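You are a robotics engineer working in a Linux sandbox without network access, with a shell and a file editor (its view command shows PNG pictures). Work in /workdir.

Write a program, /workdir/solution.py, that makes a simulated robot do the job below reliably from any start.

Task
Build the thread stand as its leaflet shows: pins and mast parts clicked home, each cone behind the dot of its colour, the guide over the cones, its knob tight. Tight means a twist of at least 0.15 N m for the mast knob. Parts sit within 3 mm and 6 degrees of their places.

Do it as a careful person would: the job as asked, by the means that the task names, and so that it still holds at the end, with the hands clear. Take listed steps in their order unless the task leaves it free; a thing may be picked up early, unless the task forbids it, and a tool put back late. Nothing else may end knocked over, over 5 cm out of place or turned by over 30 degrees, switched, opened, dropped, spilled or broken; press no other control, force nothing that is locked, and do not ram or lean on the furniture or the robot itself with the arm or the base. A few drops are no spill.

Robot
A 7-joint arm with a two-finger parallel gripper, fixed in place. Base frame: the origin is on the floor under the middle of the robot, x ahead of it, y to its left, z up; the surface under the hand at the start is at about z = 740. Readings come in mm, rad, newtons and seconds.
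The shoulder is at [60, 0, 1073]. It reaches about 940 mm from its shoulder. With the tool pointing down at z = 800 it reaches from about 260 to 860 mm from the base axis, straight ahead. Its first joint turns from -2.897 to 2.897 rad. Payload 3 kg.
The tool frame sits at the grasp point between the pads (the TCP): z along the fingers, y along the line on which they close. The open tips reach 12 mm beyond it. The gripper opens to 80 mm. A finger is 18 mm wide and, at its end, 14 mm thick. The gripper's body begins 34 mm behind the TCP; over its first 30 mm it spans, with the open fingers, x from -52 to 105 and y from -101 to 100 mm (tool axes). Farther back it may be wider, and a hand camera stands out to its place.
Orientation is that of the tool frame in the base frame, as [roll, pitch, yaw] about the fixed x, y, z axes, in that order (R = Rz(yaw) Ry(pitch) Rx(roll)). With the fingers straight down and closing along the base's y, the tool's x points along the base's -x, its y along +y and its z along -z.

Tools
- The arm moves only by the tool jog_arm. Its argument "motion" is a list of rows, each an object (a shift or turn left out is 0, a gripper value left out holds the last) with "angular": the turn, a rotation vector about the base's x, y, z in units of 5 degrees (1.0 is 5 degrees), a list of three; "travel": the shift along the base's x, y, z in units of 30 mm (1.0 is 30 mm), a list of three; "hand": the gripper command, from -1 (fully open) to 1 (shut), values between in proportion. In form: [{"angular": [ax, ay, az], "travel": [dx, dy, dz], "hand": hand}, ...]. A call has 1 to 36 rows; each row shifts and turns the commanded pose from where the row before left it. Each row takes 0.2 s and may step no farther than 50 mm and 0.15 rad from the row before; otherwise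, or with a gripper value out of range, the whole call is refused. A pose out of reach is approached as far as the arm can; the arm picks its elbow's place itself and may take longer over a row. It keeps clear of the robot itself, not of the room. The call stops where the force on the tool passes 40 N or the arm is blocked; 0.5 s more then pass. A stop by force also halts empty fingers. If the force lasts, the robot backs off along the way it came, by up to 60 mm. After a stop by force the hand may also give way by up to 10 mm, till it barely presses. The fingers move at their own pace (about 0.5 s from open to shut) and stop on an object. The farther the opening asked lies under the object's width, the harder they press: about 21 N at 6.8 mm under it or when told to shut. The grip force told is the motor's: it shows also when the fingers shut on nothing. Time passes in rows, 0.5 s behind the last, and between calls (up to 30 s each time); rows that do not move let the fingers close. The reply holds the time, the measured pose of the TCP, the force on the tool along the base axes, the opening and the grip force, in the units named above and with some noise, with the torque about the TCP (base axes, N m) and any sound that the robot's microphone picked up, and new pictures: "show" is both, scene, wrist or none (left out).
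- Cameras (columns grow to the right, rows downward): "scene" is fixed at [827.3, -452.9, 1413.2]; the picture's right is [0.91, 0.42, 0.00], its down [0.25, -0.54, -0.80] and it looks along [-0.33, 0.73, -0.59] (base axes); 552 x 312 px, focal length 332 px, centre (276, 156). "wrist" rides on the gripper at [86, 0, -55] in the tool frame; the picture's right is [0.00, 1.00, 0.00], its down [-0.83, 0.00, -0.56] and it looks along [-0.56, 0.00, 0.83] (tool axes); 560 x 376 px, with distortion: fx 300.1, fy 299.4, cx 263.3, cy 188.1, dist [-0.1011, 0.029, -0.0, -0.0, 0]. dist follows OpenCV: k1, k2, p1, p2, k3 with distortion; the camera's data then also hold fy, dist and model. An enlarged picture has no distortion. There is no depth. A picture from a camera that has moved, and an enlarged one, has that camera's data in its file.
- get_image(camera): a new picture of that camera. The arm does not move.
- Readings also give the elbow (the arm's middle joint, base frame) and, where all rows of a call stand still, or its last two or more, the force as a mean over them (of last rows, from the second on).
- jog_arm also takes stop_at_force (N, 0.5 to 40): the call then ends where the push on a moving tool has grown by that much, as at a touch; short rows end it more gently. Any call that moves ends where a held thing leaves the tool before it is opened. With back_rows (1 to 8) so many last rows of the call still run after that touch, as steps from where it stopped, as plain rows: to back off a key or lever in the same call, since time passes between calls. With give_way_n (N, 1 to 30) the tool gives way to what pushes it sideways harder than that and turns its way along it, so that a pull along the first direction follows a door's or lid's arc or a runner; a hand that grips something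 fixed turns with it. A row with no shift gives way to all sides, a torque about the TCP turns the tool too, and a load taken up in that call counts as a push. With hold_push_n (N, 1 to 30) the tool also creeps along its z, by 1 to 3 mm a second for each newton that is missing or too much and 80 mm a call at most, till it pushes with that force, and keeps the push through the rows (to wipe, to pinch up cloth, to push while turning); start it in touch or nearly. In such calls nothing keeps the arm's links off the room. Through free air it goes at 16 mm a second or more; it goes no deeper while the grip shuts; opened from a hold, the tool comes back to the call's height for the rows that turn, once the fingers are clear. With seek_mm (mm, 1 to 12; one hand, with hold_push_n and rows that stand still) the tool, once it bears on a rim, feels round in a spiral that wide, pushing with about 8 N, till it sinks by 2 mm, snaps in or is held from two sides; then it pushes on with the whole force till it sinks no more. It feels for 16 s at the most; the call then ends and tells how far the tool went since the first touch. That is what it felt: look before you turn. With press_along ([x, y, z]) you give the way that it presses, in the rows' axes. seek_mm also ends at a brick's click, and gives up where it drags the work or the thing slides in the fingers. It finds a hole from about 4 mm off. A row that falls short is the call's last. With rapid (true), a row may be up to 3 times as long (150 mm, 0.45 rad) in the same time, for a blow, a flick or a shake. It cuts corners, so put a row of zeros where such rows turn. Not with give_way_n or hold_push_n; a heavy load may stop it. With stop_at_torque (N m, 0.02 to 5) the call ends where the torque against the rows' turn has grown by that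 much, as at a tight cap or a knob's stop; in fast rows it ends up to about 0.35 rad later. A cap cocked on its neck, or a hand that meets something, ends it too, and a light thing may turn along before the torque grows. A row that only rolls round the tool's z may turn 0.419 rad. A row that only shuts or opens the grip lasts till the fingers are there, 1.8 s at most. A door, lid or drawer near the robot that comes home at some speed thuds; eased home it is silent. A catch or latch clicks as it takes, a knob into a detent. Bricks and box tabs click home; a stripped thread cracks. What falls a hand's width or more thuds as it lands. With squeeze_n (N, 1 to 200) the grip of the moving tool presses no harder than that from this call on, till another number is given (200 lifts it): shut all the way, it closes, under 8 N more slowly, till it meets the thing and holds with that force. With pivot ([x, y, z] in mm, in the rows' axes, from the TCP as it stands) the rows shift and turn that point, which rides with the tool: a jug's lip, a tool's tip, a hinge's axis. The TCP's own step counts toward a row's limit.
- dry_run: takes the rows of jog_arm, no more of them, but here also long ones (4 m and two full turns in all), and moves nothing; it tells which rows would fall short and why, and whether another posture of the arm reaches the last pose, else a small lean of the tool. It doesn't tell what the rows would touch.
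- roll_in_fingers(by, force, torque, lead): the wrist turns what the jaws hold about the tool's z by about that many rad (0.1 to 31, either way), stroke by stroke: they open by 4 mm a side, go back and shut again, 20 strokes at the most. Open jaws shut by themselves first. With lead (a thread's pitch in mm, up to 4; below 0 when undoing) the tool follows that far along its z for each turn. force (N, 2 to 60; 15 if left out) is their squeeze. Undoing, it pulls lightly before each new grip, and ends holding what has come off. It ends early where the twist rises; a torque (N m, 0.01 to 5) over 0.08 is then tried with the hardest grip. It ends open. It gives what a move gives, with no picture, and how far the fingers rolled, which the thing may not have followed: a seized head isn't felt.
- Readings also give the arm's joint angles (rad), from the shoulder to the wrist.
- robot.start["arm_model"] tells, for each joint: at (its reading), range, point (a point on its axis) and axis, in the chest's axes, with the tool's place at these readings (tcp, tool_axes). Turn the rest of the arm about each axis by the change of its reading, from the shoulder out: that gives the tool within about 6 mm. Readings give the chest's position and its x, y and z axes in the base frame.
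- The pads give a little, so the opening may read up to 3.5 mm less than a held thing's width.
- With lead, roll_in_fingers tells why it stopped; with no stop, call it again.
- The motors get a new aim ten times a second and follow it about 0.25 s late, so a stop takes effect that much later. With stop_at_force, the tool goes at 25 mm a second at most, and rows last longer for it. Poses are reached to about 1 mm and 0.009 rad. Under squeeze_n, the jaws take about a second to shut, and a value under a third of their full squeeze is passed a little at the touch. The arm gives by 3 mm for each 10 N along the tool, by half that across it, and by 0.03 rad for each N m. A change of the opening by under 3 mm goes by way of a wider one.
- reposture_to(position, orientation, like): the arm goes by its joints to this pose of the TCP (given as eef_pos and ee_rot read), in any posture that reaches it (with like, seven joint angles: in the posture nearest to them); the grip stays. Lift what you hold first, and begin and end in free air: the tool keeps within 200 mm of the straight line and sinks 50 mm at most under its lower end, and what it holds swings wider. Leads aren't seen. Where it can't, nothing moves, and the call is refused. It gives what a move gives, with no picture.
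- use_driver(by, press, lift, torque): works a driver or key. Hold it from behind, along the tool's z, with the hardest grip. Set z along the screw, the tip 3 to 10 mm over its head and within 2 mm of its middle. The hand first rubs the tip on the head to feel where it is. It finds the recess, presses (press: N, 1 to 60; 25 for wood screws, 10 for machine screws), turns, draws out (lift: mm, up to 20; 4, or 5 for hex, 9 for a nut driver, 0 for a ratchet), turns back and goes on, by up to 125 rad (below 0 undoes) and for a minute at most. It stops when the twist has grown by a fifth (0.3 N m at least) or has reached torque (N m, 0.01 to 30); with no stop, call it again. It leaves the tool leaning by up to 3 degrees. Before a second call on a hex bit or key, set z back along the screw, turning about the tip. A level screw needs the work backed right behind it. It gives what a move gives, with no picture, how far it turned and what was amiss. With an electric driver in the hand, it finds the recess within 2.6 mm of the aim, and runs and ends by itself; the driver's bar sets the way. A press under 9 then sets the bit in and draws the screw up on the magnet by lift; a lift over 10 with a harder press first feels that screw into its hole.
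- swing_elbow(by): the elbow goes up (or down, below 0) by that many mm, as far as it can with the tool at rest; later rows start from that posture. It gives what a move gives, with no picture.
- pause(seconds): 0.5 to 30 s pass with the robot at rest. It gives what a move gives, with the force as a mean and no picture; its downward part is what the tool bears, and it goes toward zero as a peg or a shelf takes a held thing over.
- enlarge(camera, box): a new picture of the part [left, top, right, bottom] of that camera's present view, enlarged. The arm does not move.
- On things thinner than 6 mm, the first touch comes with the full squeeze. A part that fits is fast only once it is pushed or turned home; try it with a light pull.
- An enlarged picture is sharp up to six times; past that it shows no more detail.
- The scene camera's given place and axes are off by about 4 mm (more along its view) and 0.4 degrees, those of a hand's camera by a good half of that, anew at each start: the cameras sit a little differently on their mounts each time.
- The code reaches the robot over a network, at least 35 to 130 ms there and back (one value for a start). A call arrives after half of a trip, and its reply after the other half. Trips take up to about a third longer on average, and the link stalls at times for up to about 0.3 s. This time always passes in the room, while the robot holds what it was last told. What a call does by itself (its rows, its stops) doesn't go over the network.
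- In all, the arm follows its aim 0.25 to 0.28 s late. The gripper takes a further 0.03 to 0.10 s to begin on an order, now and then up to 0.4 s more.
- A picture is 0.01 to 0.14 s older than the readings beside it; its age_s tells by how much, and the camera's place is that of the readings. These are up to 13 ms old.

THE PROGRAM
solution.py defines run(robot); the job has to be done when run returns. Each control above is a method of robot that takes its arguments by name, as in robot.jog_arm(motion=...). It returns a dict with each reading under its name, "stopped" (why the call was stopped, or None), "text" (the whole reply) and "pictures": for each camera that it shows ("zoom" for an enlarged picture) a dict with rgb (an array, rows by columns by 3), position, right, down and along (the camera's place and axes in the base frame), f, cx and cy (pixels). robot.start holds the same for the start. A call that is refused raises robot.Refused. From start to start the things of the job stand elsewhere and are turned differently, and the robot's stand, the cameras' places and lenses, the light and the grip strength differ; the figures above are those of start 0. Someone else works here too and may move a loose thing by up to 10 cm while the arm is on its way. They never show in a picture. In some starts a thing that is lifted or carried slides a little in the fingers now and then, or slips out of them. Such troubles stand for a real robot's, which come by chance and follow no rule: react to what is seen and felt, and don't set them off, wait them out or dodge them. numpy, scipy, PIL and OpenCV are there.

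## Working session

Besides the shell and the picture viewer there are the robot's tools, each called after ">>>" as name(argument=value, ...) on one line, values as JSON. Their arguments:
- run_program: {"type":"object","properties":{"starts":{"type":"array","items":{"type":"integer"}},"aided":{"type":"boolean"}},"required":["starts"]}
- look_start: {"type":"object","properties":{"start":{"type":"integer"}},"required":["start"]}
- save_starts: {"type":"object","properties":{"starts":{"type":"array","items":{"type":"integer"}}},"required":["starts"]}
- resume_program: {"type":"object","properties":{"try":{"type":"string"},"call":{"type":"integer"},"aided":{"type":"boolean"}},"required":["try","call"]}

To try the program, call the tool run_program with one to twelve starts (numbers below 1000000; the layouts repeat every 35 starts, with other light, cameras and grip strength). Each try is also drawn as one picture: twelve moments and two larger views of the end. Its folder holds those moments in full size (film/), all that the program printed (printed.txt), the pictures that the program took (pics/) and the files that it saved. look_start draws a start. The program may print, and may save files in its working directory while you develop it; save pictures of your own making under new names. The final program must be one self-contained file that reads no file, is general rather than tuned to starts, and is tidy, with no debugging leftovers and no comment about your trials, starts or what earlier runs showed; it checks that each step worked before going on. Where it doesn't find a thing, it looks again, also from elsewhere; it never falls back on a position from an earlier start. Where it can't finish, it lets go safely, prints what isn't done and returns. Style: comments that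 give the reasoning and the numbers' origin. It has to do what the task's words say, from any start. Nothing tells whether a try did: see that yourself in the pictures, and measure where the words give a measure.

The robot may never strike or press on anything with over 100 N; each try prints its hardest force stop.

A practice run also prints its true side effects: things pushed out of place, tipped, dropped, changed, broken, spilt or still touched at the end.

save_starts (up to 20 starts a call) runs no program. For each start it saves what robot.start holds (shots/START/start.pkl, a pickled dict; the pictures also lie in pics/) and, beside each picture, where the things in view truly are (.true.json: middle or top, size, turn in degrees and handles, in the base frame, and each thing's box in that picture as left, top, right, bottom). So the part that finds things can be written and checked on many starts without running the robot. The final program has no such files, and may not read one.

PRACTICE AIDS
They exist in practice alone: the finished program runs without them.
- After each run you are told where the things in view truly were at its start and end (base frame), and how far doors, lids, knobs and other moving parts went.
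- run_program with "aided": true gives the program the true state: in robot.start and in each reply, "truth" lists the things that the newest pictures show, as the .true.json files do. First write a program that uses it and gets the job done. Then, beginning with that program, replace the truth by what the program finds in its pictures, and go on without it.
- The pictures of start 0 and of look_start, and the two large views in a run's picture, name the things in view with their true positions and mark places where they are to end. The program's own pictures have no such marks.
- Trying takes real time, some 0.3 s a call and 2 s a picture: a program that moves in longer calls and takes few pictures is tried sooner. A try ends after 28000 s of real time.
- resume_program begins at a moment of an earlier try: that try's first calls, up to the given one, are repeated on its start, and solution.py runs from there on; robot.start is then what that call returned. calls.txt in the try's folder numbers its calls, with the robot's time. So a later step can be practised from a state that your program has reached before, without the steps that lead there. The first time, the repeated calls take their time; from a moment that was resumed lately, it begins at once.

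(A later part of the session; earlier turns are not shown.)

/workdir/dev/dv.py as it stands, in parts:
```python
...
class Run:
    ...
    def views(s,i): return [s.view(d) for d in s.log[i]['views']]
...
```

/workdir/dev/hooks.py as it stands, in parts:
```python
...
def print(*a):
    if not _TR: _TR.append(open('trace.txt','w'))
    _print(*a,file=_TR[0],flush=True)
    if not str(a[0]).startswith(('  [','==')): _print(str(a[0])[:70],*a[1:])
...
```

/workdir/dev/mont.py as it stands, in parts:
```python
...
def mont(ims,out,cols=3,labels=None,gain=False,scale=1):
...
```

```bash
cd /workdir; cat src/f_world.py src/g_find.py; cat dev/hooks.py
```

```text
class Thing:
    """A shape at a pose. doubt: how far off that pose may be."""

    def __init__(self, shape, T, doubt=0.0):
        self.shape, self.T, self.doubt = shape, T, doubt
        self.hue = None           # of a cone's thread
        self.credit = math.inf    # for how many more troubles a part that has strayed is believed in

    @property
    def middle(self):
        return carry(self.T, self.shape.middle)

    @property
    def toppled(self):
        return self.T[2, 2] < 0.7

    def meets(self, low, high):
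        """Whether its bounding box reaches into that one."""
        half = np.abs(self.T[:3, :3]) @ (self.shape.high - self.shape.low) / 2
        return bool((self.middle + half > low).all() and (self.middle - half < high).all())

    def distance(self, points):
        return self.shape.distance((points - self.T[:3, 3]) @ self.T[:3, :3])


def block(T, low, high, doubt=0.0):
    return Thing(Shape(boxes=[(low, high)], edged=False), T, doubt)


# The hand's body, the plug and the camera on it, and the wrist: low corner, high corner, room to keep.
HAND = [((-33, -102, -100), (33, 102, -34), 4), ((-53, -35, -110), (-33, 35, -45), 5),
        ((33, -32, -110), (107, 32, -44), 6), ((-60, -60, -260), (60, 60, -100), 15)]
HAND_SKIN = np.vstack([np.insert(box_skin(low, high, 9 + room / 2), 3, room, 1) for low, high, room in HAND])


@functools.lru_cache(100)
def hand_skin(opening):
    """Points on the hand, in the tool frame, each with the room that it needs."""
    fingers = np.vstack([box_skin(low, high, 5) for low, high in finger_boxes(opening)])
    return np.vstack([np.insert(fingers, 3, 1.0, 1), HAND_SKIN])


def rooms(T, skin, things):
    """For each thing, how much more room than they need the hand and forearm have with the tool at T, up to 20."""
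    points = np.vstack([carry(T, skin[:, :3]), forearm(T)])
    needs = np.r_[skin[:, 3], np.full(len(FOREARM), FOREARM_RADIUS)]
    low, high = (points - needs[:, None]).min(0) - 25, (points + needs[:, None]).max(0) + 25
    return np.array([min(20, (thing.distance(points) - needs).min() - thing.doubt) if thing.meets(low, high)
                     else 20 for thing in things])


def room(T, skin, things):
    return rooms(T, skin, things).min(initial=20)


def route(start, goal, skin, things):
    """Poses that lead to the goal: straight if that is free, else over the top at the lowest free height."""
    ends = [(T[:3, 3], rooms(T, skin, things) - 1) for T in (start, goal)]

    def free(A, B, upright):
        for T in between(A, B, 15):
            # The hand may be close to a thing at either end; on its way it gains room, up to 12.
            need = np.min([np.minimum(at_end, 1) if upright else at_end + 0.2 * np.linalg.norm(T[:3, 3] - end)
                           for end, at_end in ends], 0)
            if not reachable(T, 3) or (rooms(T, skin, things) < np.minimum(need, 12)).any():
                return False
        return True

    if free(start, goal, False):
        return [goal]
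    top = max(start[2, 3], goal[2, 3])
    for z in np.arange(top, max(top + 70, 1200), 25):
        up, over = (shifted(T, Z * (z - T[2, 3])) for T in (start, goal))
        if free(up, over, False) and free(start, up, True) and free(over, goal, True):
            return [up, over, goal]
    return None


def hidden(points, eye, things):
    """Which of the points the things hide from the eye."""
    covered = np.zeros(len(points), bool)
    if len(points):
        rays = points + np.r_[1.5:180:4, 190:300:20][:, None, None] * unit(eye - points)
        low, high = rays[[0, -1]].min((0, 1)), rays[[0, -1]].max((0, 1))
        for thing in things:
            if thing.meets(low, high):
                covered |= (thing.distance(rays) < -0.3).any(0)
    return covered


CONVINCING = 0.42   # real parts show over half of their edges, chance likenesses under a third


def ground(points, floors):
    """The height of what lies under the points: bench, board, plate or rack."""
    height = np.full(points.shape[:-1], BENCH)
    for floor in floors:
        local = carry(np.linalg.inv(floor.T), points)[..., :2]
        height[box_distance(local, floor.shape.low[:2], floor.shape.high[:2]) < 0] = floor.T[2, 3] + floor.shape.height
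    return height


def leanings(part, T, floors):
    """The turns that a part near T may have when it doesn't rest level.

    A toppled one may slope either way, and a slim one lean in its slot. A small one may stand half on an
    edge of the board, which is 9 thick.
    """
    if T[2, 2] < 0.7:
        across = np.cross(T[:3, 2], Z) + 1e-6 * X
        return [turn(Z, yaw) @ turn(across, slope) @ T[:3, :3] for yaw in (-2, 0, 2) for slope in range(-12, 13, 3)]
    if part in SLIM:
        return [turn(turn(Z, way) @ X, 3.5) @ swing(T[:3, 2], Z) @ T[:3, :3] for way in range(0, 360, 45)]
    downhill = lattice((-1, 0, 1), (-1, 0, 1), [0]) @ floors[1].T[:3, :3].T
    heights = ground(T[:3, 3] + downhill * (part.high[0] + 15), floors)
    slope = -(heights - heights.mean()) @ downhill
    if part not in (CAP, HOLDER, KNOB) or np.ptp(heights) < 1:
        return []
    return [turn(np.cross(Z, way), np.degrees(np.arcsin(9 / (share * part.high[0]))))
            for way in downhill if way.any() and angle(way, slope) < 50 for share in (1.0, 1.35, 2.0)]


def propped(part, T, floors):
    """A toppled part's turn when it lies across a step: the slope that brings its middle lowest."""
    way = unit(T[:3, 2] * (1, 1, 0))
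    along = np.linspace(-0.5, 0.5, 21) * part.height
    slopes = np.arange(-30, 31, 2.0)
    heights = ground(carry(T, part.middle) + np.outer(along, way), floors) - np.outer(np.tan(np.radians(slopes)), along)
    return turn(np.cross(way, Z), slopes[np.argmin(heights.max(1) + 0.01 * np.abs(slopes))]) @ T[:3, :3]


def rests(part, axes, toppled):
    """The ways in which a part may rest on level ground."""
    if toppled:
        # In steps that move its ends by about 4 mm.
        yaws = np.linspace(0, 360, 4 * int(0.2 * part.size), endpoint=False)
        ways = [turn(Z, yaw) @ turn(X, tilt) for tilt in part.lies for yaw in (yaws if tilt < 180 else [0])]
    elif part is GUIDE:
        ways = [turn(Z, yaw) for yaw in range(0, 360, 5)]
    else:
        ways = [turn(Z, yaw) for yaw in range(0, 90, 30 if part.sides else 90)]
    return [axes @ R for R in ways]


def centred(part, middle, ways):
    return [pose(middle - R @ part.middle, R) for R in ways]


def coloured(part, T, views):
    """The share of the part's body that has its colour, over the views that show it."""
    core, paint = carry(T, part.core), part.paint_at(T)
    shares = [[]]
    for view in views:
        pixels = view.project(core)
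        pixels = pixels[view.shows(pixels) & ~hidden(core, view.eye, view.screen)]
        shares.append(view.sample(view.paint(paint), pixels) if paint else np.ones(len(pixels)))
    shares = np.concatenate(shares)
    return shares.mean() if len(shares) > 8 else 0.0


def likenesses(part, views, spots, floors, known, toppled):
    """For each spot, the pose within 15 of it that looks most like the part, best first."""
    ways = rests(part, floors[1].T[:3, :3], toppled)
    cell = lattice(*[np.linspace(-15, 15, 7 if part is GUIDE else 11)] * 2, [0])
    guesses = []
    for spot in spots if ways else ():
        middles, paint = spot + cell, part.paint_at(ways[0])
        middles[:, 2] = ground(middles, floors) + ((part.middle - part.hull) @ ways[0][2]).max()
        near = [view for view in views if view.shows(view.project(middles)).mean() > 0.5]
        # The plate is as white as the guide, and too small to hold it unseen.
        if not near or part is GUIDE and middles[:, 2].max() > PLATE_TOP:
            continue
        # Across a step, a toppled part's middle is up to 16 over the ground.
        stepped = toppled and np.ptp(ground(spot + cell * part.height / 30, floors)) > 1
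        probes = np.vstack([middles + up * Z for up in ((0, 8, 16) if stepped else [0])])
        fills = [view.sample(view.paint(paint), view.project(probes)) if paint else np.ones(1) for view in near]
        if np.max(fills) < 0.6:
            continue
        free = [k for k, view in enumerate(near) if not hidden(middles[::10], view.eye, known).all()]
        if free and np.mean([fills[k] for k in free], 0).max() > 0.5:
            poses = centred(part, spot, ways if toppled or part in SLIM else ways + leanings(part, pose(spot), floors))
            if stepped:
                slopes = [propped(part, T, floors) for T in poses if abs(T[2, 2]) < 0.9]
                poses += centred(part, spot, [R for R in slopes if not np.isclose(R[2, 2], ways[0][2, 2])])
            guesses += search(part, poses, cell, [near[k] for k in free], keep=1, floors=floors)
    return [Thing(part, T, 2.0) for _, T in sorted(guesses, key=lambda guess: -guess[0])]


def discover(part, views, spots, floors, known, count, fallen=False, phantoms=()):
    """Up to count parts of a kind that the views show around the spots (30 mm apart) and that aren't known yet.

    What stands at a rack stands in it; a fallen part may also stand on it, or lie anywhere.
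    phantoms: likenesses that have come to nothing; one in the same place has to be much better to count.
    """
    if not part.paint:
        views = [view.unexplained([thing for thing in known if thing is not floors[0]]) for view in views]
    for view in views:
        view.screen = known

    def vacant(thing, others):
        # Core points lie 3 mm inside the part, so they can't be right next to another one.
        # Heights are less sure: a part may seem sunk into what it rests on.
        core = carry(thing.T, part.core)
        return all((other.distance(core) < (-2 if other in under else 2)).mean() < 0.25 for other in others)

    fits = []
    for under, toppled in [(floors[:3], False)] + fallen * [(floors, False), (floors, True)]:
        others, tried = [thing for thing in known if thing not in floors[len(under):]], []
        for thing in likenesses(part, views, spots, under, known, toppled):
            if len(tried) < 2 * count + 5 and vacant(thing, others) and all(math.dist(thing.middle, p) > 7 for p in tried):
                tried.append(thing.middle)
                near = [view for view in views if view.shows(view.project(carry(thing.T, part.core))).mean() > 0.3]
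                thing.T, quality = locate(thing, near, under, span=4, ends=True)
                if vacant(thing, others):
                    fits.append((quality - 0.15 * sum(not vacant(thing, [other]) for other in phantoms), thing))
    things = []
    for quality, thing in sorted(fits, key=lambda fit: -fit[0]):
        if len(things) < count and quality > CONVINCING and vacant(thing, things):
            things.append(thing)
    return things


def evidence(part, T, views, weigh):
    """How far a pose is borne out: each edge point adds up to a half if it is found, and takes that off if not.

    weigh: gives the weights from a view, the points on the part and their edges' normals in the picture.
    """
    total = 0.0
    for view in views:
        points, found, normals, strength = view.match(part, T, 0.7)
        error = ((found - view.project(carry(T, points))) * normals).sum(1) / view.scale(carry(T, part.middle))
        total += weigh(view, points, normals) @ (strength / (1 + (error / 0.6) ** 4) - 0.5)
    return total


def endwise(part, T, views):
    """A slim part's sides fit anywhere along it and either way round: the pose that its ends speak for."""
    def at_ends(view, points, normals):
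        return np.abs(points[:, 2] - part.middle[2]) > part.height / 2 - (8 if part is PIN else 22)

    flipped = T @ nudged(np.eye(4), np.radians([0, 0, 0, 0, 180, 0]), part.middle)
    return max((shifted(U, by * T[:3, 2]) for U in (T, flipped) for by in range(-24, 25)),
               key=lambda U: evidence(part, U, views, at_ends))


def locate(thing, views, floors=(), span=6.0, ends=False):
    """A part's exact pose within span of where it is thought to be, and how well that fits the views.

    A picture says little about range, so a pose that rests level on the floors (or, without any, keeps
    its height) is preferred to a freely fitted one, which has to fit clearly better.
    ends: whether it is still open which way round, and where along itself, a toppled slim part lies.
    """
    part, T = thing.shape, thing.T
    tilt = angle(T[:3, 2], Z)
    rest = min([0] + part.lies, key=lambda rest: abs(rest - tilt))
    level = swing(T[:3, 2], turn(Z, bearing(T[:3, 2])) @ turn(Y, rest) @ Z) @ T[:3, :3]
    if rest == 0 and part in SLIM:
        floors = ()    # a rack or the stand holds it
    steps = np.arange(-span, span + 0.1, 1.0)
    shifts = lattice(steps, steps, [0])

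    def fits(guesses, slack):
        return [refine(part, guess, views, slack, reach=(2, 1.5, 1, 0.7, 0.5)) for guess in guesses]

    def best_places(ways, **options):
        return [guess for _, guess in search(part, centred(part, thing.middle, ways), shifts, views,
                                             blur=0.8, floors=floors, **options)]

    # Thin steel looks much the same anywhere along the line of sight, so several places are tried.
    guesses = best_places([level], peaks=1 if part.paint else 3) + ([] if floors else centred(part, thing.middle, [level]))
    best = max(fits(guesses, (4, 4, 0.01, 0.01, 0.01, 10)), key=lambda fit: fit[1], default=(T, 0.0))
    if floors or part in SLIM and best[1] < 0.6:
        guesses = [T, best[0]] + best_places(leanings(part, T, floors), keep=2)
        aslant = max(fits(guesses, (4, 4, 2, 10, 10, 10) if floors else (4, 4, 0.01, 2, 2, 10)), key=lambda fit: fit[1])
        if aslant[1] > best[1] + (0.07 if floors else 0.12):
            best = aslant
        # On level ground, a slight tilt of a squat part can only be the fit's error.
        T = best[0]
        if part in SQUAT and angle(T[:3, 2], Z) < 12 and not np.ptp(ground(carry(T, part.hull), floors)):
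            best = centred(part, carry(T, part.middle), [swing(T[:3, 2], Z) @ T[:3, :3]])[0], best[1]
    if ends and rest and part in SLIM and best[1] > 0.25:
        best, = fits([endwise(part, best[0], views)], (1, 1, 0.5, 1, 1, 1))
    T, quality = best
    share = coloured(part, T, views)
    if rest and not part.paint:
        # Highlight and shadow blur the outline of lying steel, but it is grey from end to end.
        return T, 1.25 * quality * share ** 2
    # Coloured shade can spoil the colour test, so a very good fit may do without it.
    return T, quality * min(1.0, 0.65 + 0.7 * share)


def held(load, tool, views):
    """Where a part now sits in the fingers, in the tool frame, or None if it doesn't show there.

    The flat pads centre it and keep its axis in their plane. In that plane it can swing, and slide
    under its weight. A shift along the camera's line of sight wouldn't show, so none is fitted.
    """
    part = load.shape
    axis = unit(load.T[:3, 2] * (1, 0, 1))
    grip = np.r_[part.grip[:2], min(part.grip[2], np.linalg.inv(load.T)[2, 3])] if part in SLIM else part.grip
    frame = pose(carry(load.T, grip) * (1, 0, 1), np.c_[np.cross(Y, axis), Y, axis])
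    spin = bearing(frame[:3, :3].T @ load.T[:3, 0])
    R = turn(Z, spin - wrap(spin, 90))
    views = [view.within(tool @ frame) for view in views]

    def fit(T, slide, swing=0.3):
        return refine(part, T, views, (0.01, 0.3, slide, 0.3, swing, 1), reach=(1.5, 1, 0.7, 0.5), about=grip)

    before = fit(pose(-R @ grip, R), 0.01)[0]
    down = unit(-(tool @ frame)[2, :3] * (1, 0, 1))
    slid = max(0.0, frame[:3, 3] @ frame[:3, :3] @ down)

    def telling(T):
        """Only those edges tell of a slide that it moves: the part's ends, not its sides."""
        def moved(view, points, normals):
            return (unit(view.project(carry(T, points) + down) - view.project(carry(T, points))) * normals).sum(1) ** 2
        return evidence(part, T, views, moved)

    # Most often it hasn't moved since the last look: a slide has to win by two edge points.
    slide = max(np.arange(-slid - 6, 34 - slid, 0.7), key=lambda by: telling(shifted(before, by * down)) - min(abs(by), 2))
    best = fit(shifted(before, slide * down), 1)
    swings = [nudged(before, np.radians([0, 0, 0, 0, by, 0]), grip) for by in range(-48, 49, 2)]
    for _, T in search(part, swings, np.outer(np.arange(-3, 21), down), views, blur=0.8, keep=2, peaks=2):
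        swung = fit(T, 2, 3)
        # Faint steel fits a slight swing about as well as none, and a wide one may fit lines in the background.
        if swung[1] > best[1] + (0.08 if part.paint else 0.22) + 0.01 * angle(swung[0][:3, 2], before[:3, 2]):
            best = swung
    return frame @ best[0] if best[1] > 0.3 else None


# ---- development logging ----
import pickle, time as _time, traceback
_print=print; _TR=[]
def print(*a):
    if not _TR: _TR.append(open('trace.txt','w'))
    _print(*a,file=_TR[0],flush=True)
    if not str(a[0]).startswith(('  [','==')): _print(str(a[0])[:70],*a[1:])
_LOG=[]; _PICS={}; _JOB=[None]
np.set_printoptions(precision=1,suppress=True,linewidth=200)
def _pv(v):
    k=id(v.picture)
    if k not in _PICS:
        p=dict(v.picture); p['rgb']=cv2.imencode('.png',np.ascontiguousarray(v.rgb))[1]
        _PICS[k]=(len(_PICS),p,cv2.imencode('.png',v.clear)[1],v.picture)
    return dict(pic=_PICS[k][0],eye=v.eye,axes=v.axes,white=v.white,screen=[_pt(t) for t in v.screen])
def _name(sh):
    for n in 'PIN HOLDER CONE CAP MAST EXTENSION GUIDE KNOB PLATE BOARD LEAFLET PIN_RACK MAST_RACK'.split():
        if globals()[n] is sh: return n
    return sh.boxes[0]
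def _pt(t): return (_name(t.shape),t.T.copy(),t.doubt,t.hue)
def _say(*a): print('  [%d %.0fs]'%(_N[0],_JOB[0].arm.reply['time']),*a)
def _rel(p): return carry(np.linalg.inv(_JOB[0].bench.frame),p)
_VERB=False; _TRUTH=[]; _JOINTS=[]; CPU_LIMIT=1100
def _true(shape,middle):
    if not _TRUTH: return None
    key={'pin':'pin','cone holder':'holder','cone':'thread cone','cap':'cap','black mast':'black mast','mast extension':'extension','guide':'guide','knob':'knob'}[shape.name]
    c=[t for n,tr in _TRUTH[-2:][::-1] if n>=_N[0]-1 for t in tr if key in t['name']]
    if not c: return None
    t=min(c,key=lambda t:round(np.linalg.norm(t['centre']-middle)/3))
    return t if np.linalg.norm(t['centre']-middle)<40 else None
_N=[0]; _Q=[0]
_refine=refine
def refine(shape,T,views,slack,**k):
    r=_refine(shape,T,views,slack,**k); _Q.append(r[1])
    if slack[2]==0.05:
        _LOG.append(dict(k='target',n=_N[0],shape=_name(shape),T0=T.copy(),T=r[0],q=r[1],views=[_pv(v) for v in views]))
        _say('target',len(_LOG)-1,_name(shape),r[0][:3,3]-T[:3,3],'q%.2f'%r[1])
    return r
_locate=locate
_QUIET=[0]
def locate(thing,views,*a,**k):
    T,q=_locate(thing,views,*a,**k)
    if _QUIET[0]: _QUIET.append(q); return T,q
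    _LOG.append(dict(k='locate',n=_N[0],shape=_name(thing.shape),T0=thing.T.copy(),T=T,q=q,views=[_pv(v) for v in views]))
    _say('locate',len(_LOG)-1,_name(thing.shape),len(views),'q%.2f'%q,_rel(T[:3,3]),'d',T[:3,3]-thing.T[:3,3],'tilt %.1f'%angle(T[:3,2],Z),*_vs(thing.shape,T,np.eye(3)))
    return T,q
def _vs(shape,T,R):
    m=carry(T,shape.middle); t=_true(shape,m); _LOG[-1]['true']=t
    return () if t is None else ('TRUE',(t['centre']-m)@R,t['tilt'],t.get('yaw'),'y%.0f'%bearing(T[:3,2]))
_held=held
def held(load,tool,views):
    _Q[:]=[0]; T=_held(load,tool,views)
    _LOG.append(dict(k='held',n=_N[0],shape=_name(load.shape),T0=load.T.copy(),T=T,tool=tool.copy(),q=list(_Q),views=[_pv(v) for v in views]))
    _say('held',len(_LOG)-1,'q%d/%d'%(100*_Q[1],100*max(_Q)),*(('NONE',) if T is None else ('foot',T[:3,3],'d',T[:3,3]-load.T[:3,3],'turn %.1f'%angle(T[:3,2],load.T[:3,2]))),'w%.1f'%_JOB[0].arm.opening,*_vs(load.shape,tool@(load.T if T is None else T),tool[:3,:3]))
    return T
_discover=discover
def discover(part,views,spots,floors,known,count,toppled=False,phantoms=()):
    t=_time.time(); kn=[_pt(x) for x in known]; _QUIET[:]=[1]; r=_discover(part,views,spots,floors,known,count,toppled,phantoms); qs=sorted(_QUIET[1:])[::-1][:count+3]; _QUIET[:]=[0]
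    if count>0:
        _LOG.append(dict(k='discover',n=_N[0],shape=_name(part),views=[_pv(v) for v in views],spots=spots,floors=[_pt(x) for x in floors],known=kn,count=count,toppled=toppled,found=[_pt(x) for x in r]))
        _say('discover',len(_LOG)-1,part.name,toppled,'%d/%d'%(len(r),count),[(*_rel(x.middle).round().astype(int).tolist(),round(angle(x.T[:3,2],Z))) for x in r],[round(100*q) for q in qs],'%.0fs'%(_time.time()-t))
    return r
_plan_grasp=plan_grasp
def plan_grasp(thing,seat,floors,others,roll,avoid=(),least=0.0,awkward=False):
    t=_time.time(); r=_plan_grasp(thing,seat,floors,others,roll,avoid,least,awkward)
    if r and _DROP['step']<0 and thing.doubt and seat and seat.on.shape is not HOLDER and seat.on.shape is not BOARD: return r
    _LOG.append(dict(k='plan',n=_N[0],thing=_pt(thing),seat=seat and (_pt(seat.on),seat.offset,seat.depth,seat.push,seat.fall),floors=[_pt(x) for x in floors],others=[_pt(x) for x in others],roll=roll,r=r and (r.T,r.opening),least=least,awkward=awkward))
    _say('plan',len(_LOG)-1,thing.shape.name,least,'AWK' if awkward else '',seat and _name(seat.on.shape),*(('NONE',) if not r else ('roll %.0f tilt %.0f side %.0f pitch %.0f open %.0f'%(wrist_roll(r.T),angle(r.T[:3,2],-Z),90-angle(r.T[:3,1],Z),r.way[1],r.opening),)),'%.1fs'%(_time.time()-t))
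    return r
_press=Arm.press
def _p(self,force,**k):
    _press(self,force,**k); L=_JOB[0].bench.load
    _say('press',force,k,'snap' if self.snapped else '','foot',_rel((self.T@L.T if L else self.T)[:3,3]),'F',np.array(self.reply['wrist_force']),self.reply['stopped'] or '')
Arm.press=_p
class _Robot:
    def __init__(s,r): s._r=r; s.start=r.start; s.Refused=r.Refused
    def __getattr__(s,n):
        f=getattr(s._r,n)
        def g(**k):
            r=f(**k); _N[0]+=1
            t=r.get('text','')
            if r.get('truth') and n in ('enlarge','get_image'): _TRUTH.append((_N[0],r['truth']))
            if 'joint angles' in r: _JOINTS.append((_N[0],r['eef_pos'],r['ee_rot'],r['joint angles']))
            if n in ('swing_elbow','reposture_to') and _VERB: _say(n,'%.1fs'%(r['time']-_JOB[0].arm.reply['time']),np.array(r['eef_pos'])-_JOB[0].arm.place,np.round(_JOINTS[-2][3],2).tolist(),np.round(r['joint angles'],2).tolist())
            if 'out of reach' in t: _say('SHORT',t[t.find('out of reach')+48:].split('\n')[0][:150],np.round(r['joint angles'],2).tolist())
            if _time.process_time()>CPU_LIMIT: raise RuntimeError('dev cpu limit')
            if r.get('stopped') or 'heard' in t or n=='roll_in_fingers':
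                _say('!',n,r.get('stopped'),t[t.find('heard'):][:60].split('\n')[0] if 'heard' in t else '','at',np.array(r.get('eef_pos',[])),'F',np.array(r.get('wrist_force',[])),'w',r.get('grip_width'),r.get('fingers rolled',''))
            return r
        return g
_init=Job.__init__
def _i(self,robot): _init(self,robot); _JOB[0]=self
Job.__init__=_i
_fit=Job.fit
def _f(self,step):
    _DROP['step']=self.steps.index(step)
    print('==',_DROP['step'],step.part.name,step.dot,'cpu %.0f'%_time.process_time()); r=_fit(self,step)
    if STOP_AFTER and len(self.bench.built)>=STOP_AFTER: raise Trouble('dev stop')
    return r
_skew=Job.skew
def _s(self,g):
    r=_skew(self,g); _say('skew %.1f'%r,'q%.2f'%max(_Q[-4:]),[(t['yaw'],t['tilt']) for n,x in _TRUTH[-1:] for t in x if 'guide' in t['name']]); return r
Job.skew=_s
_DROP={'step':-1,'done':set(),'armed':False}
DROPS=()
_line_up=Job.line_up
def _l(self,seat):
    _DROP['armed']=_DROP['step'] in DROPS and _DROP['step'] not in _DROP['done']
    return _line_up(self,seat)
Job.line_up=_l
_jog=Arm.jog
def _j(self,rows,**k):
    if _DROP['armed'] and len(rows)>2:
        _DROP['armed']=False; _DROP['done'].add(_DROP['step'])
        rng=np.random.default_rng(int(abs(self.place).sum()*100))
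        n=int(rng.integers(1,max(2,int(len(rows)*DROP_SHARE))))
        _jog(self,rows[:n],**k)
        if DROP_TILT:
            w=turn(Z,rng.uniform(0,360))@X*DROP_TILT/40
            _jog(self,[{'angular':list(w),'travel':[0,0,.1]}]*8)
        _jog(self,[{'hand':1-(self.opening+8)/40}]); _jog(self,[{'hand':1}])
        _say('DEV DROP row',n,'of',len(rows),_rel(self.place))
        self.reply=dict(self.reply,stopped='the held thing left the tool'); return self.reply
    return _jog(self,rows,**k)
Arm.jog=_j
DROP_SHARE=0.8; DROP_TILT=0; ONLY=()
_build=Job.build
def _b(self):
    if not ONLY: return _build(self)
    self.bench.survey(); self.steps=self.leaflet()
    for k in ONLY: self.fit(self.steps[k])
Job.build=_b
Job.fit=_f
STOP_AFTER=0
_run=run
def run(robot):
    try: _run(_Robot(robot))
    except Exception: print('CRASH',traceback.format_exc())
    j=_JOB[0]
    pickle.dump(dict(joints=_JOINTS,truth=_TRUTH,frame=j.bench.frame,log=_LOG,pics={i:(p,c) for i,p,c,_ in _PICS.values()},mount=j.arm.mount,plate=j.bench.plate and j.bench.plate.T,things=[_pt(t) for t in j.bench.things()]),open('log.pkl','wb'))
```

```bash
cd /workdir; grep -vE "discover [0-4] " runs/026_start6/trace.txt | awk '/== 16/{p=1} p' | cut -c1-170 | awk '!/NONE/ || n++<6' | head -50; echo; grep -h "heard" runs/02[0-6]_start*/trace.txt | sed -E 's/.*heard/heard/; s/ at .*//' | sort | uniq -c | sort -rn | head -20
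```

```text
== 16 black mast None cpu 248
  [312 578s] plan 105 black mast 0  PLATE roll 27 tilt 0 side -0 pitch 0 open 31 0.1s
  [315 583s] locate 106 MAST 1 q0.84 [240.3   6.8 -18.3] d [-0.3 -0.3 -0. ] tilt 0.0
  [315 583s] plan 107 black mast 0.0  PLATE roll 118 tilt 0 side -0 pitch 0 open 31 0.1s
  [318 586s] locate 108 MAST 1 q0.84 [240.2   6.5 -18.3] d [-0.3 -0.2 -0. ] tilt 0.0
  [318 586s] locate 109 MAST 2 q0.76 [240.    6.7 -18.3] d [ 0.   0.3 -0. ] tilt 0.0
  [318 586s] plan 110 black mast 0.0  PLATE roll 117 tilt 0 side -0 pitch 0 open 31 0.1s
  [328 597s] held 111 q87/88 foot [ -0.2  -1.1 108.2] d [-0.1 -0.2 -0.2] turn 0.5 w16.4
  [332 600s] held 112 q90/91 foot [ -0.   -1.5 108.4] d [ 0.2 -0.4  0.2] turn 0.1 w16.5
  [332 600s] target 113 PLATE [-0.2 -0.8 -0. ] q0.61
  [338 606s] held 114 q87/88 foot [ -0.1  -1.7 108.2] d [-0.1 -0.2 -0.2] turn 0.1 w16.5
  [338 606s] target 115 PLATE [-0.2  0.1  0. ] q0.64
  [341 611s] press 4 {}  foot [  0.1  51.6 -10.2] F [-0.2  0.6 -1.4] 
  [342 611s] ! jog_arm None heard: snap at [492.1 383.8 862.6] F [-5.2 -2.8 17.1] w 16.5 
  [342 614s] press 16 {} snap foot [  0.2  51.9 -15.9] F [-5.2 -2.8 17.1] 
  [344 615s] ! jog_arm None heard: pop at [492.7 383.  910.6] F [ 0.3 -0.2  0.2] w 26.5 
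== 17 mast extension None cpu 250
  [344 617s] plan 116 mast extension 0  MAST roll 33 tilt 0 side -0 pitch 0 open 23 0.1s
  [347 620s] locate 117 EXTENSION 1 q0.72 [309.9   6.7 -21.3] d [-0.5 -0.1 -0. ] tilt 0.0
  [347 620s] plan 118 mast extension 0.0  MAST roll 31 tilt 0 side 0 pitch 0 open 23 0.1s
  [348 620s] ! jog_arm None heard: thud at [679.7 133.2 892.5] F [ 0.7  0.8 -0.5] w 23.0 
  [350 625s] locate 119 EXTENSION 1 q0.73 [310.1   6.6 -21.3] d [ 0.  -0.2  0. ] tilt 0.0
  [350 625s] locate 120 EXTENSION 2 q0.75 [310.1   6.4 -21.3] d [-0.2 -0.2  0. ] tilt 0.0
  [350 625s] plan 121 mast extension 0.0  MAST roll 35 tilt 0 side 0 pitch 0 open 23 0.0s
  [362 638s] held 122 q79/85 foot [ 1.1 -0.4 86.6] d [ 0.6  0.  -0.3] turn 0.4 w9.5
  [366 642s] held 123 q61/74 foot [ 0.5 -0.2 85. ] d [-0.6  0.2 -1.6] turn 0.4 w9.5
  [366 642s] target 124 MAST [-0.2  0.1 -0. ] q0.08
  [373 649s] held 125 q66/71 foot [ 0.1 -0.4 85.4] d [-0.5 -0.2  0.3] turn 0.3 w9.5
  [373 649s] target 126 MAST [0.1 0.1 0. ] q0.10
  [377 652s] held 127 q69/75 foot [-0.1 -0.5 86.2] d [-0.2 -0.   0.9] turn 0.2 w9.5
  [377 652s] target 128 MAST [-0.1  0.  -0. ] q0.08
  [378 655s] press 4 {}  foot [  1.1  51.9 105.5] F [ 0.8 -0.8 -0.4] 
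  [379 658s] press 16 {}  foot [ 1.  51.9 45.6] F [-1.  -0.6 -0.3] 
  [380 661s] press 22 {}  foot [  1.2  51.7 -14.3] F [ 1.4  0.5 -0.7] 
mast extension: it didn't click
  [387 668s] held 129 q68/71 foot [-0.2 -0.3 86.2] d [-0.1  0.1 -0.1] turn 0.2 w9.5
  [387 668s] target 130 MAST [-0.3 -0.2 -0. ] q0.07
  [396 676s] held 131 q67/72 foot [-0.  -0.  86.5] d [0.2 0.3 0.3] turn 0.1 w9.5
  [396 676s] target 132 MAST [-0.2 -0.  -0. ] q0.07
  [400 680s] held 133 q73/73 foot [ 0.1 -0.4 86.5] d [ 0.1 -0.4  0. ] turn 0.3 w9.5
  [400 680s] target 134 MAST [-0.6  0.5 -0. ] q0.08
  [403 685s] press 4 {}  foot [  0.9  51.5 105.6] F [ 0.  -0.5  1. ] 
  [404 698s] press 8 {'rows': 36, 'seek_mm': 4}  foot [ 1.  51.4 25. ] F [-0.7  1.2  0. ] 
  [405 700s] press 16 {}  foot [  0.9  53.2 -17.2] F [-3.4 -2.2 15.8] 
  [406 703s] press 22 {}  foot [  1.1  54.3 -17.3] F [-3.2 -2.1 20.2] 
  [407 703s] ! jog_arm stopped in row 2: the force on the tool changed by as much as was asked; the commanded pose now lies on the row's line, as far along as the tool go
== 18 guide None cpu 254
  [409 708s] plan 135 guide 0  EXTENSION roll 1 tilt 5 side -0 pitch -5 open 35 0.0s
  [412 713s] locate 136 GUIDE 1 q0.70 [ -11.  -125.9  -21.4] d [0.2 0.1 0. ] tilt 0.0 TRUE [-0.3 -0.1  0.2] 0 -48.0 y110
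  [412 713s] plan 137 guide 0.0  EXTENSION roll 1 tilt 5 side -0 pitch -5 open 35 0.1s

    113 heard: snap
     23 heard: thud
      2 heard: thud, thud
      1 heard: pop
```

```bash
cd /workdir; for s in 1 5; do echo ---- $s; grep -vE "target|discover [0-4] " runs/026_start$s/trace.txt | awk '/== 19/{p=1} p' | cut -c1-170 | awk '!/NONE/ || n++<6' | head -48; done
```

```text
---- 1
== 19 knob None cpu 205
  [504 804s] plan 157 knob 0  EXTENSION roll 16 tilt 0 side 0 pitch 0 open 37 0.4s
  [507 808s] locate 158 KNOB 1 q0.63 [-175.1 -104.1  -20.4] d [1. 1. 0.] tilt 0.0
  [507 808s] plan 159 knob 0.0  EXTENSION roll 16 tilt 0 side 0 pitch 0 open 37 0.4s
  [510 818s] locate 160 KNOB 1 q0.67 [-175.4 -104.6  -22.5] d [-0.5 -0.2 -2.2] tilt 0.0
  [510 818s] locate 161 KNOB 2 q0.63 [-175.2 -105.   -22.3] d [-0.2 -0.4  0.2] tilt 0.0
  [510 818s] plan 162 knob 0.0  EXTENSION roll 16 tilt 0 side 0 pitch 0 open 37 0.2s
  [524 833s] held 163 q22/61 foot [ 0.5 -0.2 15. ] d [-0.  -0.5 -2. ] turn 0.1 w23.3
  [527 837s] ! jog_arm None heard: thud at [ 325.6  325.7 1005.8] F [-0.6  0.   0.5] w 31.1 
  [528 840s] DEV DROP row 4 of 16 [-174.7 -105.8  236.7]
knob: the held thing left the tool
  [540 856s] discover 164 knob True 1/1 [(-141, -116, -9, 90)] [54, 43, 39, 39] 6s
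  [540 856s] plan 165 knob 0  EXTENSION NONE 0.2s
  [540 856s] plan 166 knob 0  None NONE 0.2s
  [540 856s] plan 167 knob 0 AWK None roll -63 tilt 0 side 0 pitch 90 open 67 0.6s
  [543 867s] locate 168 KNOB 1 q0.67 [-147.5 -119.3   -8.7] d [ 0.1 -0.1 -0. ] tilt 90.0
  [543 867s] plan 169 knob 0.0 AWK None roll -64 tilt 10 side 0 pitch 80 open 67 0.7s
  [548 883s] locate 170 KNOB 1 q0.63 [-147.7 -118.9   -8.7] d [0.1 0.4 0. ] tilt 90.0
  [548 883s] locate 171 KNOB 2 q0.64 [-147.7 -118.9   -8.7] d [ 0. -0. -0.] tilt 90.0
  [548 883s] plan 172 knob 0.0 AWK None roll -64 tilt 10 side 0 pitch 80 open 67 1.1s
  [561 901s] held 173 q30/66 foot [11.5 -0.1  8.8] d [-0.3  0.3  1.2] turn 0.2 w22.7
  [561 901s] plan 174 knob 0.0  BOARD NONE 0.7s
  [561 901s] plan 175 knob 0.0  BOARD roll 35 tilt 18 side 15 pitch -80 open 37 0.5s
  [561 901s] plan 176 knob 0.0  BOARD NONE 0.6s
  [561 901s] plan 177 knob 0.0  BOARD NONE 0.6s
  [561 901s] plan 178 knob 0.0  BOARD NONE 0.6s
  [561 901s] plan 185 knob 0.0  BOARD roll 82 tilt 10 side -0 pitch -80 open 37 0.6s
  [563 914s] SHORT row 1 [0.66, 0.37, -0.47, 2.44, 0.83, 0.47, 1.04]
  [565 917s] ! jog_arm stopped in row 4: the force on the tool changed by as much as was asked; the commanded pose now lies on the row's line, as far along as the tool go
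  [567 921s] plan 187 knob 0  None roll -98 tilt 10 side 0 pitch 80 open 37 0.2s
  [567 921s] plan 189 knob 0  BOARD roll 82 tilt 10 side -0 pitch -80 open 37 0.7s
  [570 928s] locate 190 KNOB 1 q0.64 [ 138.3 -140.    -8.7] d [-0.7 -1.7 -0. ] tilt 90.0
  [570 928s] plan 191 knob 0.0  BOARD roll 81 tilt 10 side -0 pitch -80 open 37 0.9s
  [572 936s] SHORT row 1 [0.71, 0.33, -0.55, 2.46, 0.8, 0.49, -2.1]
  [574 938s] locate 192 KNOB 1 q0.68 [ 137.9 -140.2   -8.7] d [-0.4  0.2 -0. ] tilt 92.5
  [574 938s] locate 193 KNOB 2 q0.67 [ 138.1 -140.    -8.5] d [ 0.3 -0.1  0.2] tilt 93.2
knob: it can't be taken where it is
  [577 943s] plan 197 knob 0  None roll 81 tilt 12 side -3 pitch -105 open 37 0.5s
  [577 943s] plan 202 knob 0.0  BOARD roll 35 tilt 18 side 15 pitch -80 open 37 0.5s
  [577 943s] plan 203 knob 0  BOARD roll 81 tilt 12 side -3 pitch -105 open 37 0.2s
  [580 951s] locate 204 KNOB 1 q0.62 [ 138.1 -138.7   -6.6] d [0.9 0.9 1.9] tilt 95.4
  [580 951s] plan 205 knob 0.0  BOARD roll 79 tilt 5 side -0 pitch -90 open 37 0.5s
  [582 956s] SHORT row 1 [0.48, 0.27, -0.3, 2.51, 0.46, 0.38, -1.77]
  [584 958s] locate 206 KNOB 1 q0.72 [ 137.8 -139.7   -9. ] d [-1.  -0.5 -2.5] tilt 92.5
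  [584 958s] locate 207 KNOB 2 q0.68 [ 138.1 -139.8   -8.7] d [ 0.2 -0.3  0.3] tilt 92.1
  [584 958s] plan 208 knob 0.0  BOARD roll 80 tilt 7 side 0 pitch -85 open 37 0.6s
  [600 977s] held 209 q32/66 foot [-13.   -0.5   6.8] d [-1.2 -0.7 -0.2] turn 0.0 w22.6
  [603 981s] ! jog_arm stopped in row 7: the force on the tool changed by as much as was asked; the commanded pose now lies on the row's line, as far along as the tool go
---- 5
== 19 knob None cpu 287
  [424 701s] plan 140 knob 0  EXTENSION roll -2 tilt 5 side 0 pitch -5 open 37 0.2s
  [427 708s] locate 141 KNOB 1 q0.62 [-155.9 -112.   -25.6] d [1.  0.2 1.1] tilt 0.0
  [427 708s] plan 142 knob 0.0  EXTENSION roll 25 tilt 5 side 0 pitch -5 open 37 0.2s
  [430 715s] locate 143 KNOB 1 q0.65 [-156.6 -112.5  -27.5] d [-0.8  0.2 -1.8] tilt 0.0
  [430 715s] locate 144 KNOB 2 q0.64 [-156.7 -112.5  -27.6] d [-0.   0.  -0.2] tilt 0.0
  [430 715s] plan 145 knob 0.0  EXTENSION roll -11 tilt 5 side 0 pitch -5 open 37 0.2s
  [433 720s] locate 146 KNOB 1 q0.68 [-156.  -111.8  -28.3] d [ 1.  -0.  -0.7] tilt 0.0
  [433 720s] locate 147 KNOB 2 q0.63 [-156.2 -112.3  -27.3] d [-0.4 -0.2  1. ] tilt 0.0
  [433 720s] plan 148 knob 0.0  EXTENSION roll -13 tilt 5 side 0 pitch -5 open 37 0.2s
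  [441 729s] held 149 q27/66 foot [-0.6 -0.3 16.7] d [ 0.  -0.5 -1.1] turn 0.2 w22.8
  [444 735s] ! jog_arm None heard: thud at [ 414.7  273.6 1052.8] F [-0.2 -0.8 -0.3] w 30.8 
  [445 737s] DEV DROP row 10 of 16 [-78.3 -28.2 278.3]
knob: the held thing left the tool
  [458 761s] discover 150 knob True 0/1 [] [26, 21, 17, 16] 8s
  [482 791s] discover 151 knob True 1/1 [(-361, -242, -23, 90)] [49, 40, 39, 39] 24s
  [482 791s] plan 152 knob 0  EXTENSION NONE 0.5s
  [482 791s] plan 153 knob 0  None roll 63 tilt 16 side 15 pitch -85 open 37 0.3s
  [482 791s] plan 154 knob 0  BOARD roll 63 tilt 18 side 15 pitch -80 open 37 0.6s
  [485 815s] locate 155 KNOB 1 q0.21 [-374.1 -242.9  -22.8] d [-2.9  5.5  0. ] tilt 90.0
knob: it is not where it was
  [496 830s] SHORT row 1 [1.35, -0.6, -0.23, 2.92, 0.01, 0.83, -1.74]
  [498 832s] discover 156 knob True 0/1 [] [35, 34, 34, 32] 10s
  [522 863s] discover 157 knob True 1/1 [(178, 46, -14, 90)] [65, 62, 54, 47] 33s
  [522 863s] plan 158 knob 0  EXTENSION NONE 0.3s
  [522 863s] plan 159 knob 0  None NONE 0.2s
  [522 863s] plan 160 knob 0 AWK None NONE 1.2s
  [522 863s] plan 161 knob -3  EXTENSION NONE 0.3s
  [522 863s] plan 162 knob -3  None NONE 0.2s
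  [525 889s] locate 166 KNOB 1 q0.66 [186.9  45.8 -14. ] d [ 0.2 -0.9  0.1] tilt 94.4
  [528 894s] locate 167 KNOB 1 q0.65 [186.7  45.7 -13.4] d [-0.2  0.   0.6] tilt 95.8
  [528 894s] locate 168 KNOB 2 q0.66 [186.9  45.7 -13.2] d [ 0.1 -0.1  0.2] tilt 95.6
  [531 898s] locate 177 KNOB 1 q0.69 [186.5  45.5 -13.9] d [-0.4  0.1 -0.7] tilt 93.9
  [534 903s] locate 178 KNOB 1 q0.70 [186.9  45.6 -13.1] d [ 0.4 -0.3  0.8] tilt 94.3
  [534 903s] locate 179 KNOB 2 q0.70 [186.8  45.7 -13.2] d [ 0.1  0.2 -0.1] tilt 95.2
knob: none is found that can be taken
  [540 912s] locate 188 KNOB 1 q0.69 [186.9  45.8 -13.5] d [ 0.1 -0.  -0.3] tilt 94.3
  [543 917s] locate 189 KNOB 1 q0.67 [186.8  45.7 -13.1] d [-0.2  0.   0.3] tilt 95.9
  [543 917s] locate 190 KNOB 2 q0.67 [186.9  45.8 -13. ] d [ 0.2 -0.   0.2] tilt 95.3
  [546 922s] locate 199 KNOB 1 q0.67 [186.8  45.7 -13. ] d [-0.2  0.1 -0. ] tilt 95.8
  [549 927s] locate 200 KNOB 1 q0.68 [187.1  45.7 -13.4] d [ 0.2 -0.2 -0.4] tilt 94.1
  [549 927s] locate 201 KNOB 2 q0.64 [186.9  45.8 -13.1] d [-0.1  0.2  0.2] tilt 95.0
knob: none is found that can be taken
  [555 935s] locate 210 KNOB 1 q0.70 [186.9  45.5 -13.3] d [-0.2 -0.2 -0.2] tilt 94.5
  [558 940s] locate 211 KNOB 1 q0.68 [186.9  45.9 -12.4] d [0.3 0.3 0.9] tilt 95.7
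  [558 940s] locate 212 KNOB 2 q0.69 [186.8  45.6 -13.1] d [-0.3 -0.1 -0.7] tilt 95.6
  [561 945s] locate 221 KNOB 1 q0.67 [186.8  45.5 -12.9] d [-0.1 -0.1  0.2] tilt 95.9
  [564 950s] locate 222 KNOB 1 q0.70 [186.6  45.8 -13.4] d [ 0.1  0.4 -0.5] tilt 94.7
```

```bash
cd /workdir; ls runs/026_start6/ runs/026_start6/pics | head -20; sed -n '338,352p' runs/026_start6/calls.txt | cut -c1-260; ls runs/026_start6/pics | grep -E "^3(3[89]|4[0-9]|50)"; cat dev/dv.py | head -56; cat dev/mont.py
```

```text
runs/026_start6/:
calls.txt
film
film.png
log.pkl
pics
printed.txt
solution.py
trace.txt

runs/026_start6/pics:
000_scene.json
000_scene.png
000_wrist.json
000_wrist.png
004_wrist.json
004_wrist.png
008_zoom.json
008_zoom.png
011_zoom.json
338 605.9 s enlarge
339 607.3 s jog_arm
340 608.4 s pause
341 611.0 s jog_arm
342 613.6 s jog_arm
343 615.4 s jog_arm
344 616.8 s jog_arm
345 619.1 s jog_arm
346 620.3 s pause
347 620.4 s enlarge
348 623.8 s jog_arm
349 624.9 s pause
350 625.0 s enlarge
351 626.7 s jog_arm
352 627.9 s pause
338_zoom.json
338_zoom.png
348_zoom.json
348_zoom.png
import sys,pickle,glob,json,time; sys.path.insert(0,'/workdir/dev')
import os
os.system("rm -f /workdir/pics/a.png")
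from mont import mont
for f in sorted(glob.glob('/workdir/src/[a-y]*.py')): exec(compile(open(f).read(),f,'exec'))
np.set_printoptions(precision=2,suppress=True,linewidth=170)
def uv(u,v,z): return np.array([(u+v)*.70711,(v-u)*.70711,z])
def touv(p): return np.round([(p[0]-p[1])*.70711,(p[0]+p[1])*.70711,p[2]],2)
def toolpose(r): return pose(r['eef_pos'],Rotation.from_euler('xyz',r['ee_rot']).as_matrix())
def draw(view,items,up=1,crop=None):
    im=np.clip(view.rgb*(235/max(1,np.percentile(view.rgb,99.7))),0,255).astype(np.uint8)
    im=cv2.resize(im,None,fx=up,fy=up,interpolation=cv2.INTER_CUBIC)
    for sh,T in items:
        _,px,_=view.outline(sh,T)
        for q,s in zip(px,view.shows(px)):
            if np.abs(q).max()<5000: cv2.circle(im,tuple(np.round(((q+.5)*up-.5)*16).astype(int)),14,(255,0,0) if s else (0,160,255),-1,cv2.LINE_AA,4)
    return im
def load(run):
    L=pickle.load(open(f'/workdir/runs/{run}/log.pkl','rb'))
    return L,{t:[View(p,L['mount'],T,o) for tag,p,T,o in L['log'] if tag==t] for t in ('first','cal','survey')}
STARTS=(2,4,5,7,9,10,11,13,15,16,17,19)
def truth(s):
    out={}
    for f in glob.glob(f'/workdir/shots/{s%35}/pics/*.true.json'):
        for t in json.load(open(f))['things']: out[(t['name'],tuple(t['centre']))]=t
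    return list(out.values())
def prep(s,run='011'):
    L,V=load(f'{run}_start{s}'); P=L['plate']
    extra=[v for v in V['survey']+V['first'] if v.shows(v.project(carry(P,PLATE.creases[:,:3]))).mean()>.8]
    m,P=calibrate(V['cal']+extra,P)
    views=V['survey']+V['first']
    white=colours(carry(P,lattice(np.arange(-120,121,20),[25],[0])),views)
    for v in views+V['cal']: v.remount(m); v.white=white
    return P,views,V['cal']
def ut(t):
    n,T,d,h=t; th=Thing(globals()[n] if isinstance(n,str) else Shape(boxes=[n],edged=False),T,d); th.hue=h; return th
class Run:
    def __init__(s,name):
        s.__dict__.update(pickle.load(open(glob.glob(f'/workdir/runs/{name}/log.pkl')[0],'rb')))
    def view(s,d):
        p,c=s.pics[d['pic']]; p=dict(p); p['rgb']=cv2.imdecode(p['rgb'],1)
        v=View(p,np.zeros(6)); v.eye,v.axes,v.white=d['eye'],d['axes'],d['white']; v.clear=cv2.imdecode(c,0); v.screen=[ut(t) for t in d['screen']]
        return v
    def views(s,i): return [s.view(d) for d in s.log[i]['views']]
    def ims(s,i,up=1):
        e=s.log[i]; sh=globals()[e['shape']]
        if e['k']=='discover': return [draw(v,[(sh,t[1]) for t in e['found']],up) for v in s.views(i)]
        T=e['T'] if e['T'] is not None else e['T0']
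        if e['k']=='held': T=e['tool']@T
        return [draw(v,[(sh,T)],up) for v in s.views(i)]
def show(name,idx,cols=3,scale=1):
    R=Run(name); ims=[];lab=[]
    for i in idx:
        x=R.ims(i); ims+=x; lab+=['%d %s %s'%(i,R.log[i]['k'],'NONE' if R.log[i].get('T',0) is None else '')]*len(x)
    mont(ims,'/workdir/pics/a.png',cols,lab,scale=scale)
def useat(s): on,off,depth,push,fall=s; S=Seat(ut(on),off[:3,3],depth,push,fall); return S
import numpy as np, pickle, sys, cv2
from PIL import Image, ImageDraw
def mont(ims,out,cols=3,labels=None,gain=False,scale=1):
    ims=[np.asarray(i) for i in ims]
    if scale!=1: ims=[cv2.resize(i,None,fx=scale,fy=scale,interpolation=cv2.INTER_CUBIC if scale>1 else cv2.INTER_AREA) for i in ims]
    W=max(i.shape[1] for i in ims);H=max(i.shape[0] for i in ims)
    rows=(len(ims)+cols-1)//cols
    m=Image.new('RGB',(W*cols,H*rows)); d=ImageDraw.Draw(m)
    for j,im in enumerate(ims):
        if gain: im=np.clip(im*(240/max(1,np.percentile(im,99.7))),0,255).astype(np.uint8)
        m.paste(Image.fromarray(im),((j%cols)*W,(j//cols)*H))
        if labels: d.text(((j%cols)*W+3,(j//cols)*H+3),str(labels[j]),fill=(255,0,255))
    m.save(out)
```

```bash
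cd /workdir; cat > /tmp/v.py <<'E'
exec(open('/workdir/dev/dv.py').read())
from PIL import Image
ims=[np.array(Image.open(f'/workdir/runs/026_start6/pics/{n}_zoom.png').convert('RGB')) for n in ('338','348')]
ims=[cv2.resize(i,(560,376)) for i in ims]
mont(ims,'/workdir/pics/a.png',2,['338','348'])
E
python3 /tmp/v.py; ls runs/026_start6/film; ls runs/026_start6/pics | grep png | tr '\n' ' ' | cut -c700-1500
```

```text
00_0s.png
01_25s.png
02_90s.png
03_112s.png
04_180s.png
05_278s.png
06_345s.png
07_509s.png
08_630s.png
09_784s.png
10_1084s.png
11_1193s.png
_zoom.png 256_zoom.png 266_zoom.png 279_wrist.png 282_wrist.png 285_wrist.png 289_zoom.png 292_zoom.png 300_zoom.png 310_zoom.png 313_zoom.png 317_zoom.png 326_zoom.png 329_zoom.png 330_zoom.png 334_wrist.png 337_zoom.png 338_zoom.png 348_zoom.png 351_zoom.png 354_zoom.png 365_zoom.png 368_zoom.png 369_zoom.png 374_zoom.png 375_zoom.png 384_zoom.png 387_zoom.png 400_zoom.png 403_zoom.png 404_zoom.png 407_wrist.png 410_zoom.png 411_zoom.png 414_zoom.png 415_zoom.png 425_zoom.png 426_zoom.png 429_wrist.png 434_zoom.png 435_zoom.png 438_zoom.png 439_zoom.png 452_zoom.png 455_zoom.png 461_wrist.png 464_wrist.png 467_wrist.png 471_zoom.png 474_zoom.png 482_zoom.png 485_zoom.png 486_zoom.png 489_zoom.png 490_zoom.png 507_zoom.png 508_zoom.png 511_zoom.png 512_zoom.png 524_wrist.png 528_wrist.png 
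```

View /workdir/pics/a.png

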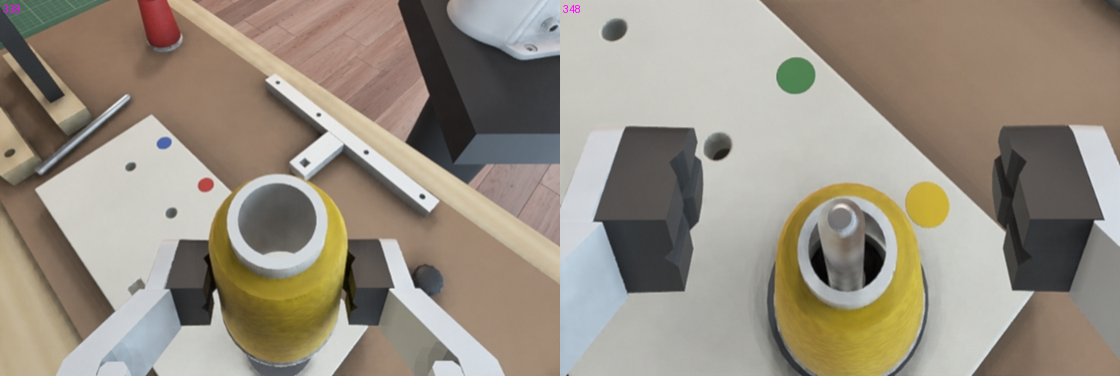

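```bash
cd /workdir; cat > /tmp/v.py <<'E'
exec(open('/workdir/dev/dv.py').read())
R=Run('026_start6')
ims=[cv2.resize(R.views(i)[0].rgb,(560,376)) for i in (111,114,117,119)]
mont(ims,'/workdir/pics/a.png',2,['111','114','117','119'])
for j in R.joints:
    if 339<=j[0]<=347: print(j[0],np.round(j[1],1),np.round(j[2],3))
E
python3 /tmp/v.py; grep -n "def finger_boxes" -A8 src/*.py
```

```text
339 [492.4 383.5 884.7] [ 3.12 -0.   -0.78]
340 [492.4 383.4 884.7] [ 3.12 -0.   -0.78]
341 [492.2 383.9 868.3] [ 3.12 -0.   -0.78]
342 [492.1 383.8 862.6] [ 3.13 -0.   -0.79]
343 [494.2 386.2 863. ] [ 3.13 -0.   -0.79]
344 [492.7 383.  910.6] [ 3.13 -0.   -0.79]
345 [709.9 104.7 969.7] [ 3.14 -0.14 -0.78]
346 [709.8 104.3 969.7] [ 3.14 -0.14 -0.78]
src/a_geom.py:170:def finger_boxes(opening):
src/a_geom.py-171-    """Both fingers in the tool frame: an 18 mm wide tip 14 mm thick, then a thicker root."""
src/a_geom.py-172-    boxes = []
src/a_geom.py-173-    for side in (-1, 1):
src/a_geom.py-174-        for half, inner, outer, z0, z1 in ((9, 0, 14, -9, 12), (10, 4, 21, -21, -9), (11, 6, 28, -36, -21)):
src/a_geom.py-175-            ys = sorted([side * (opening / 2 + inner), side * (opening / 2 + outer)])
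src/a_geom.py-176-            boxes.append(((-half, ys[0], z0), (half, ys[1], z1)))
src/a_geom.py-177-    return boxes
src/a_geom.py-178-
```

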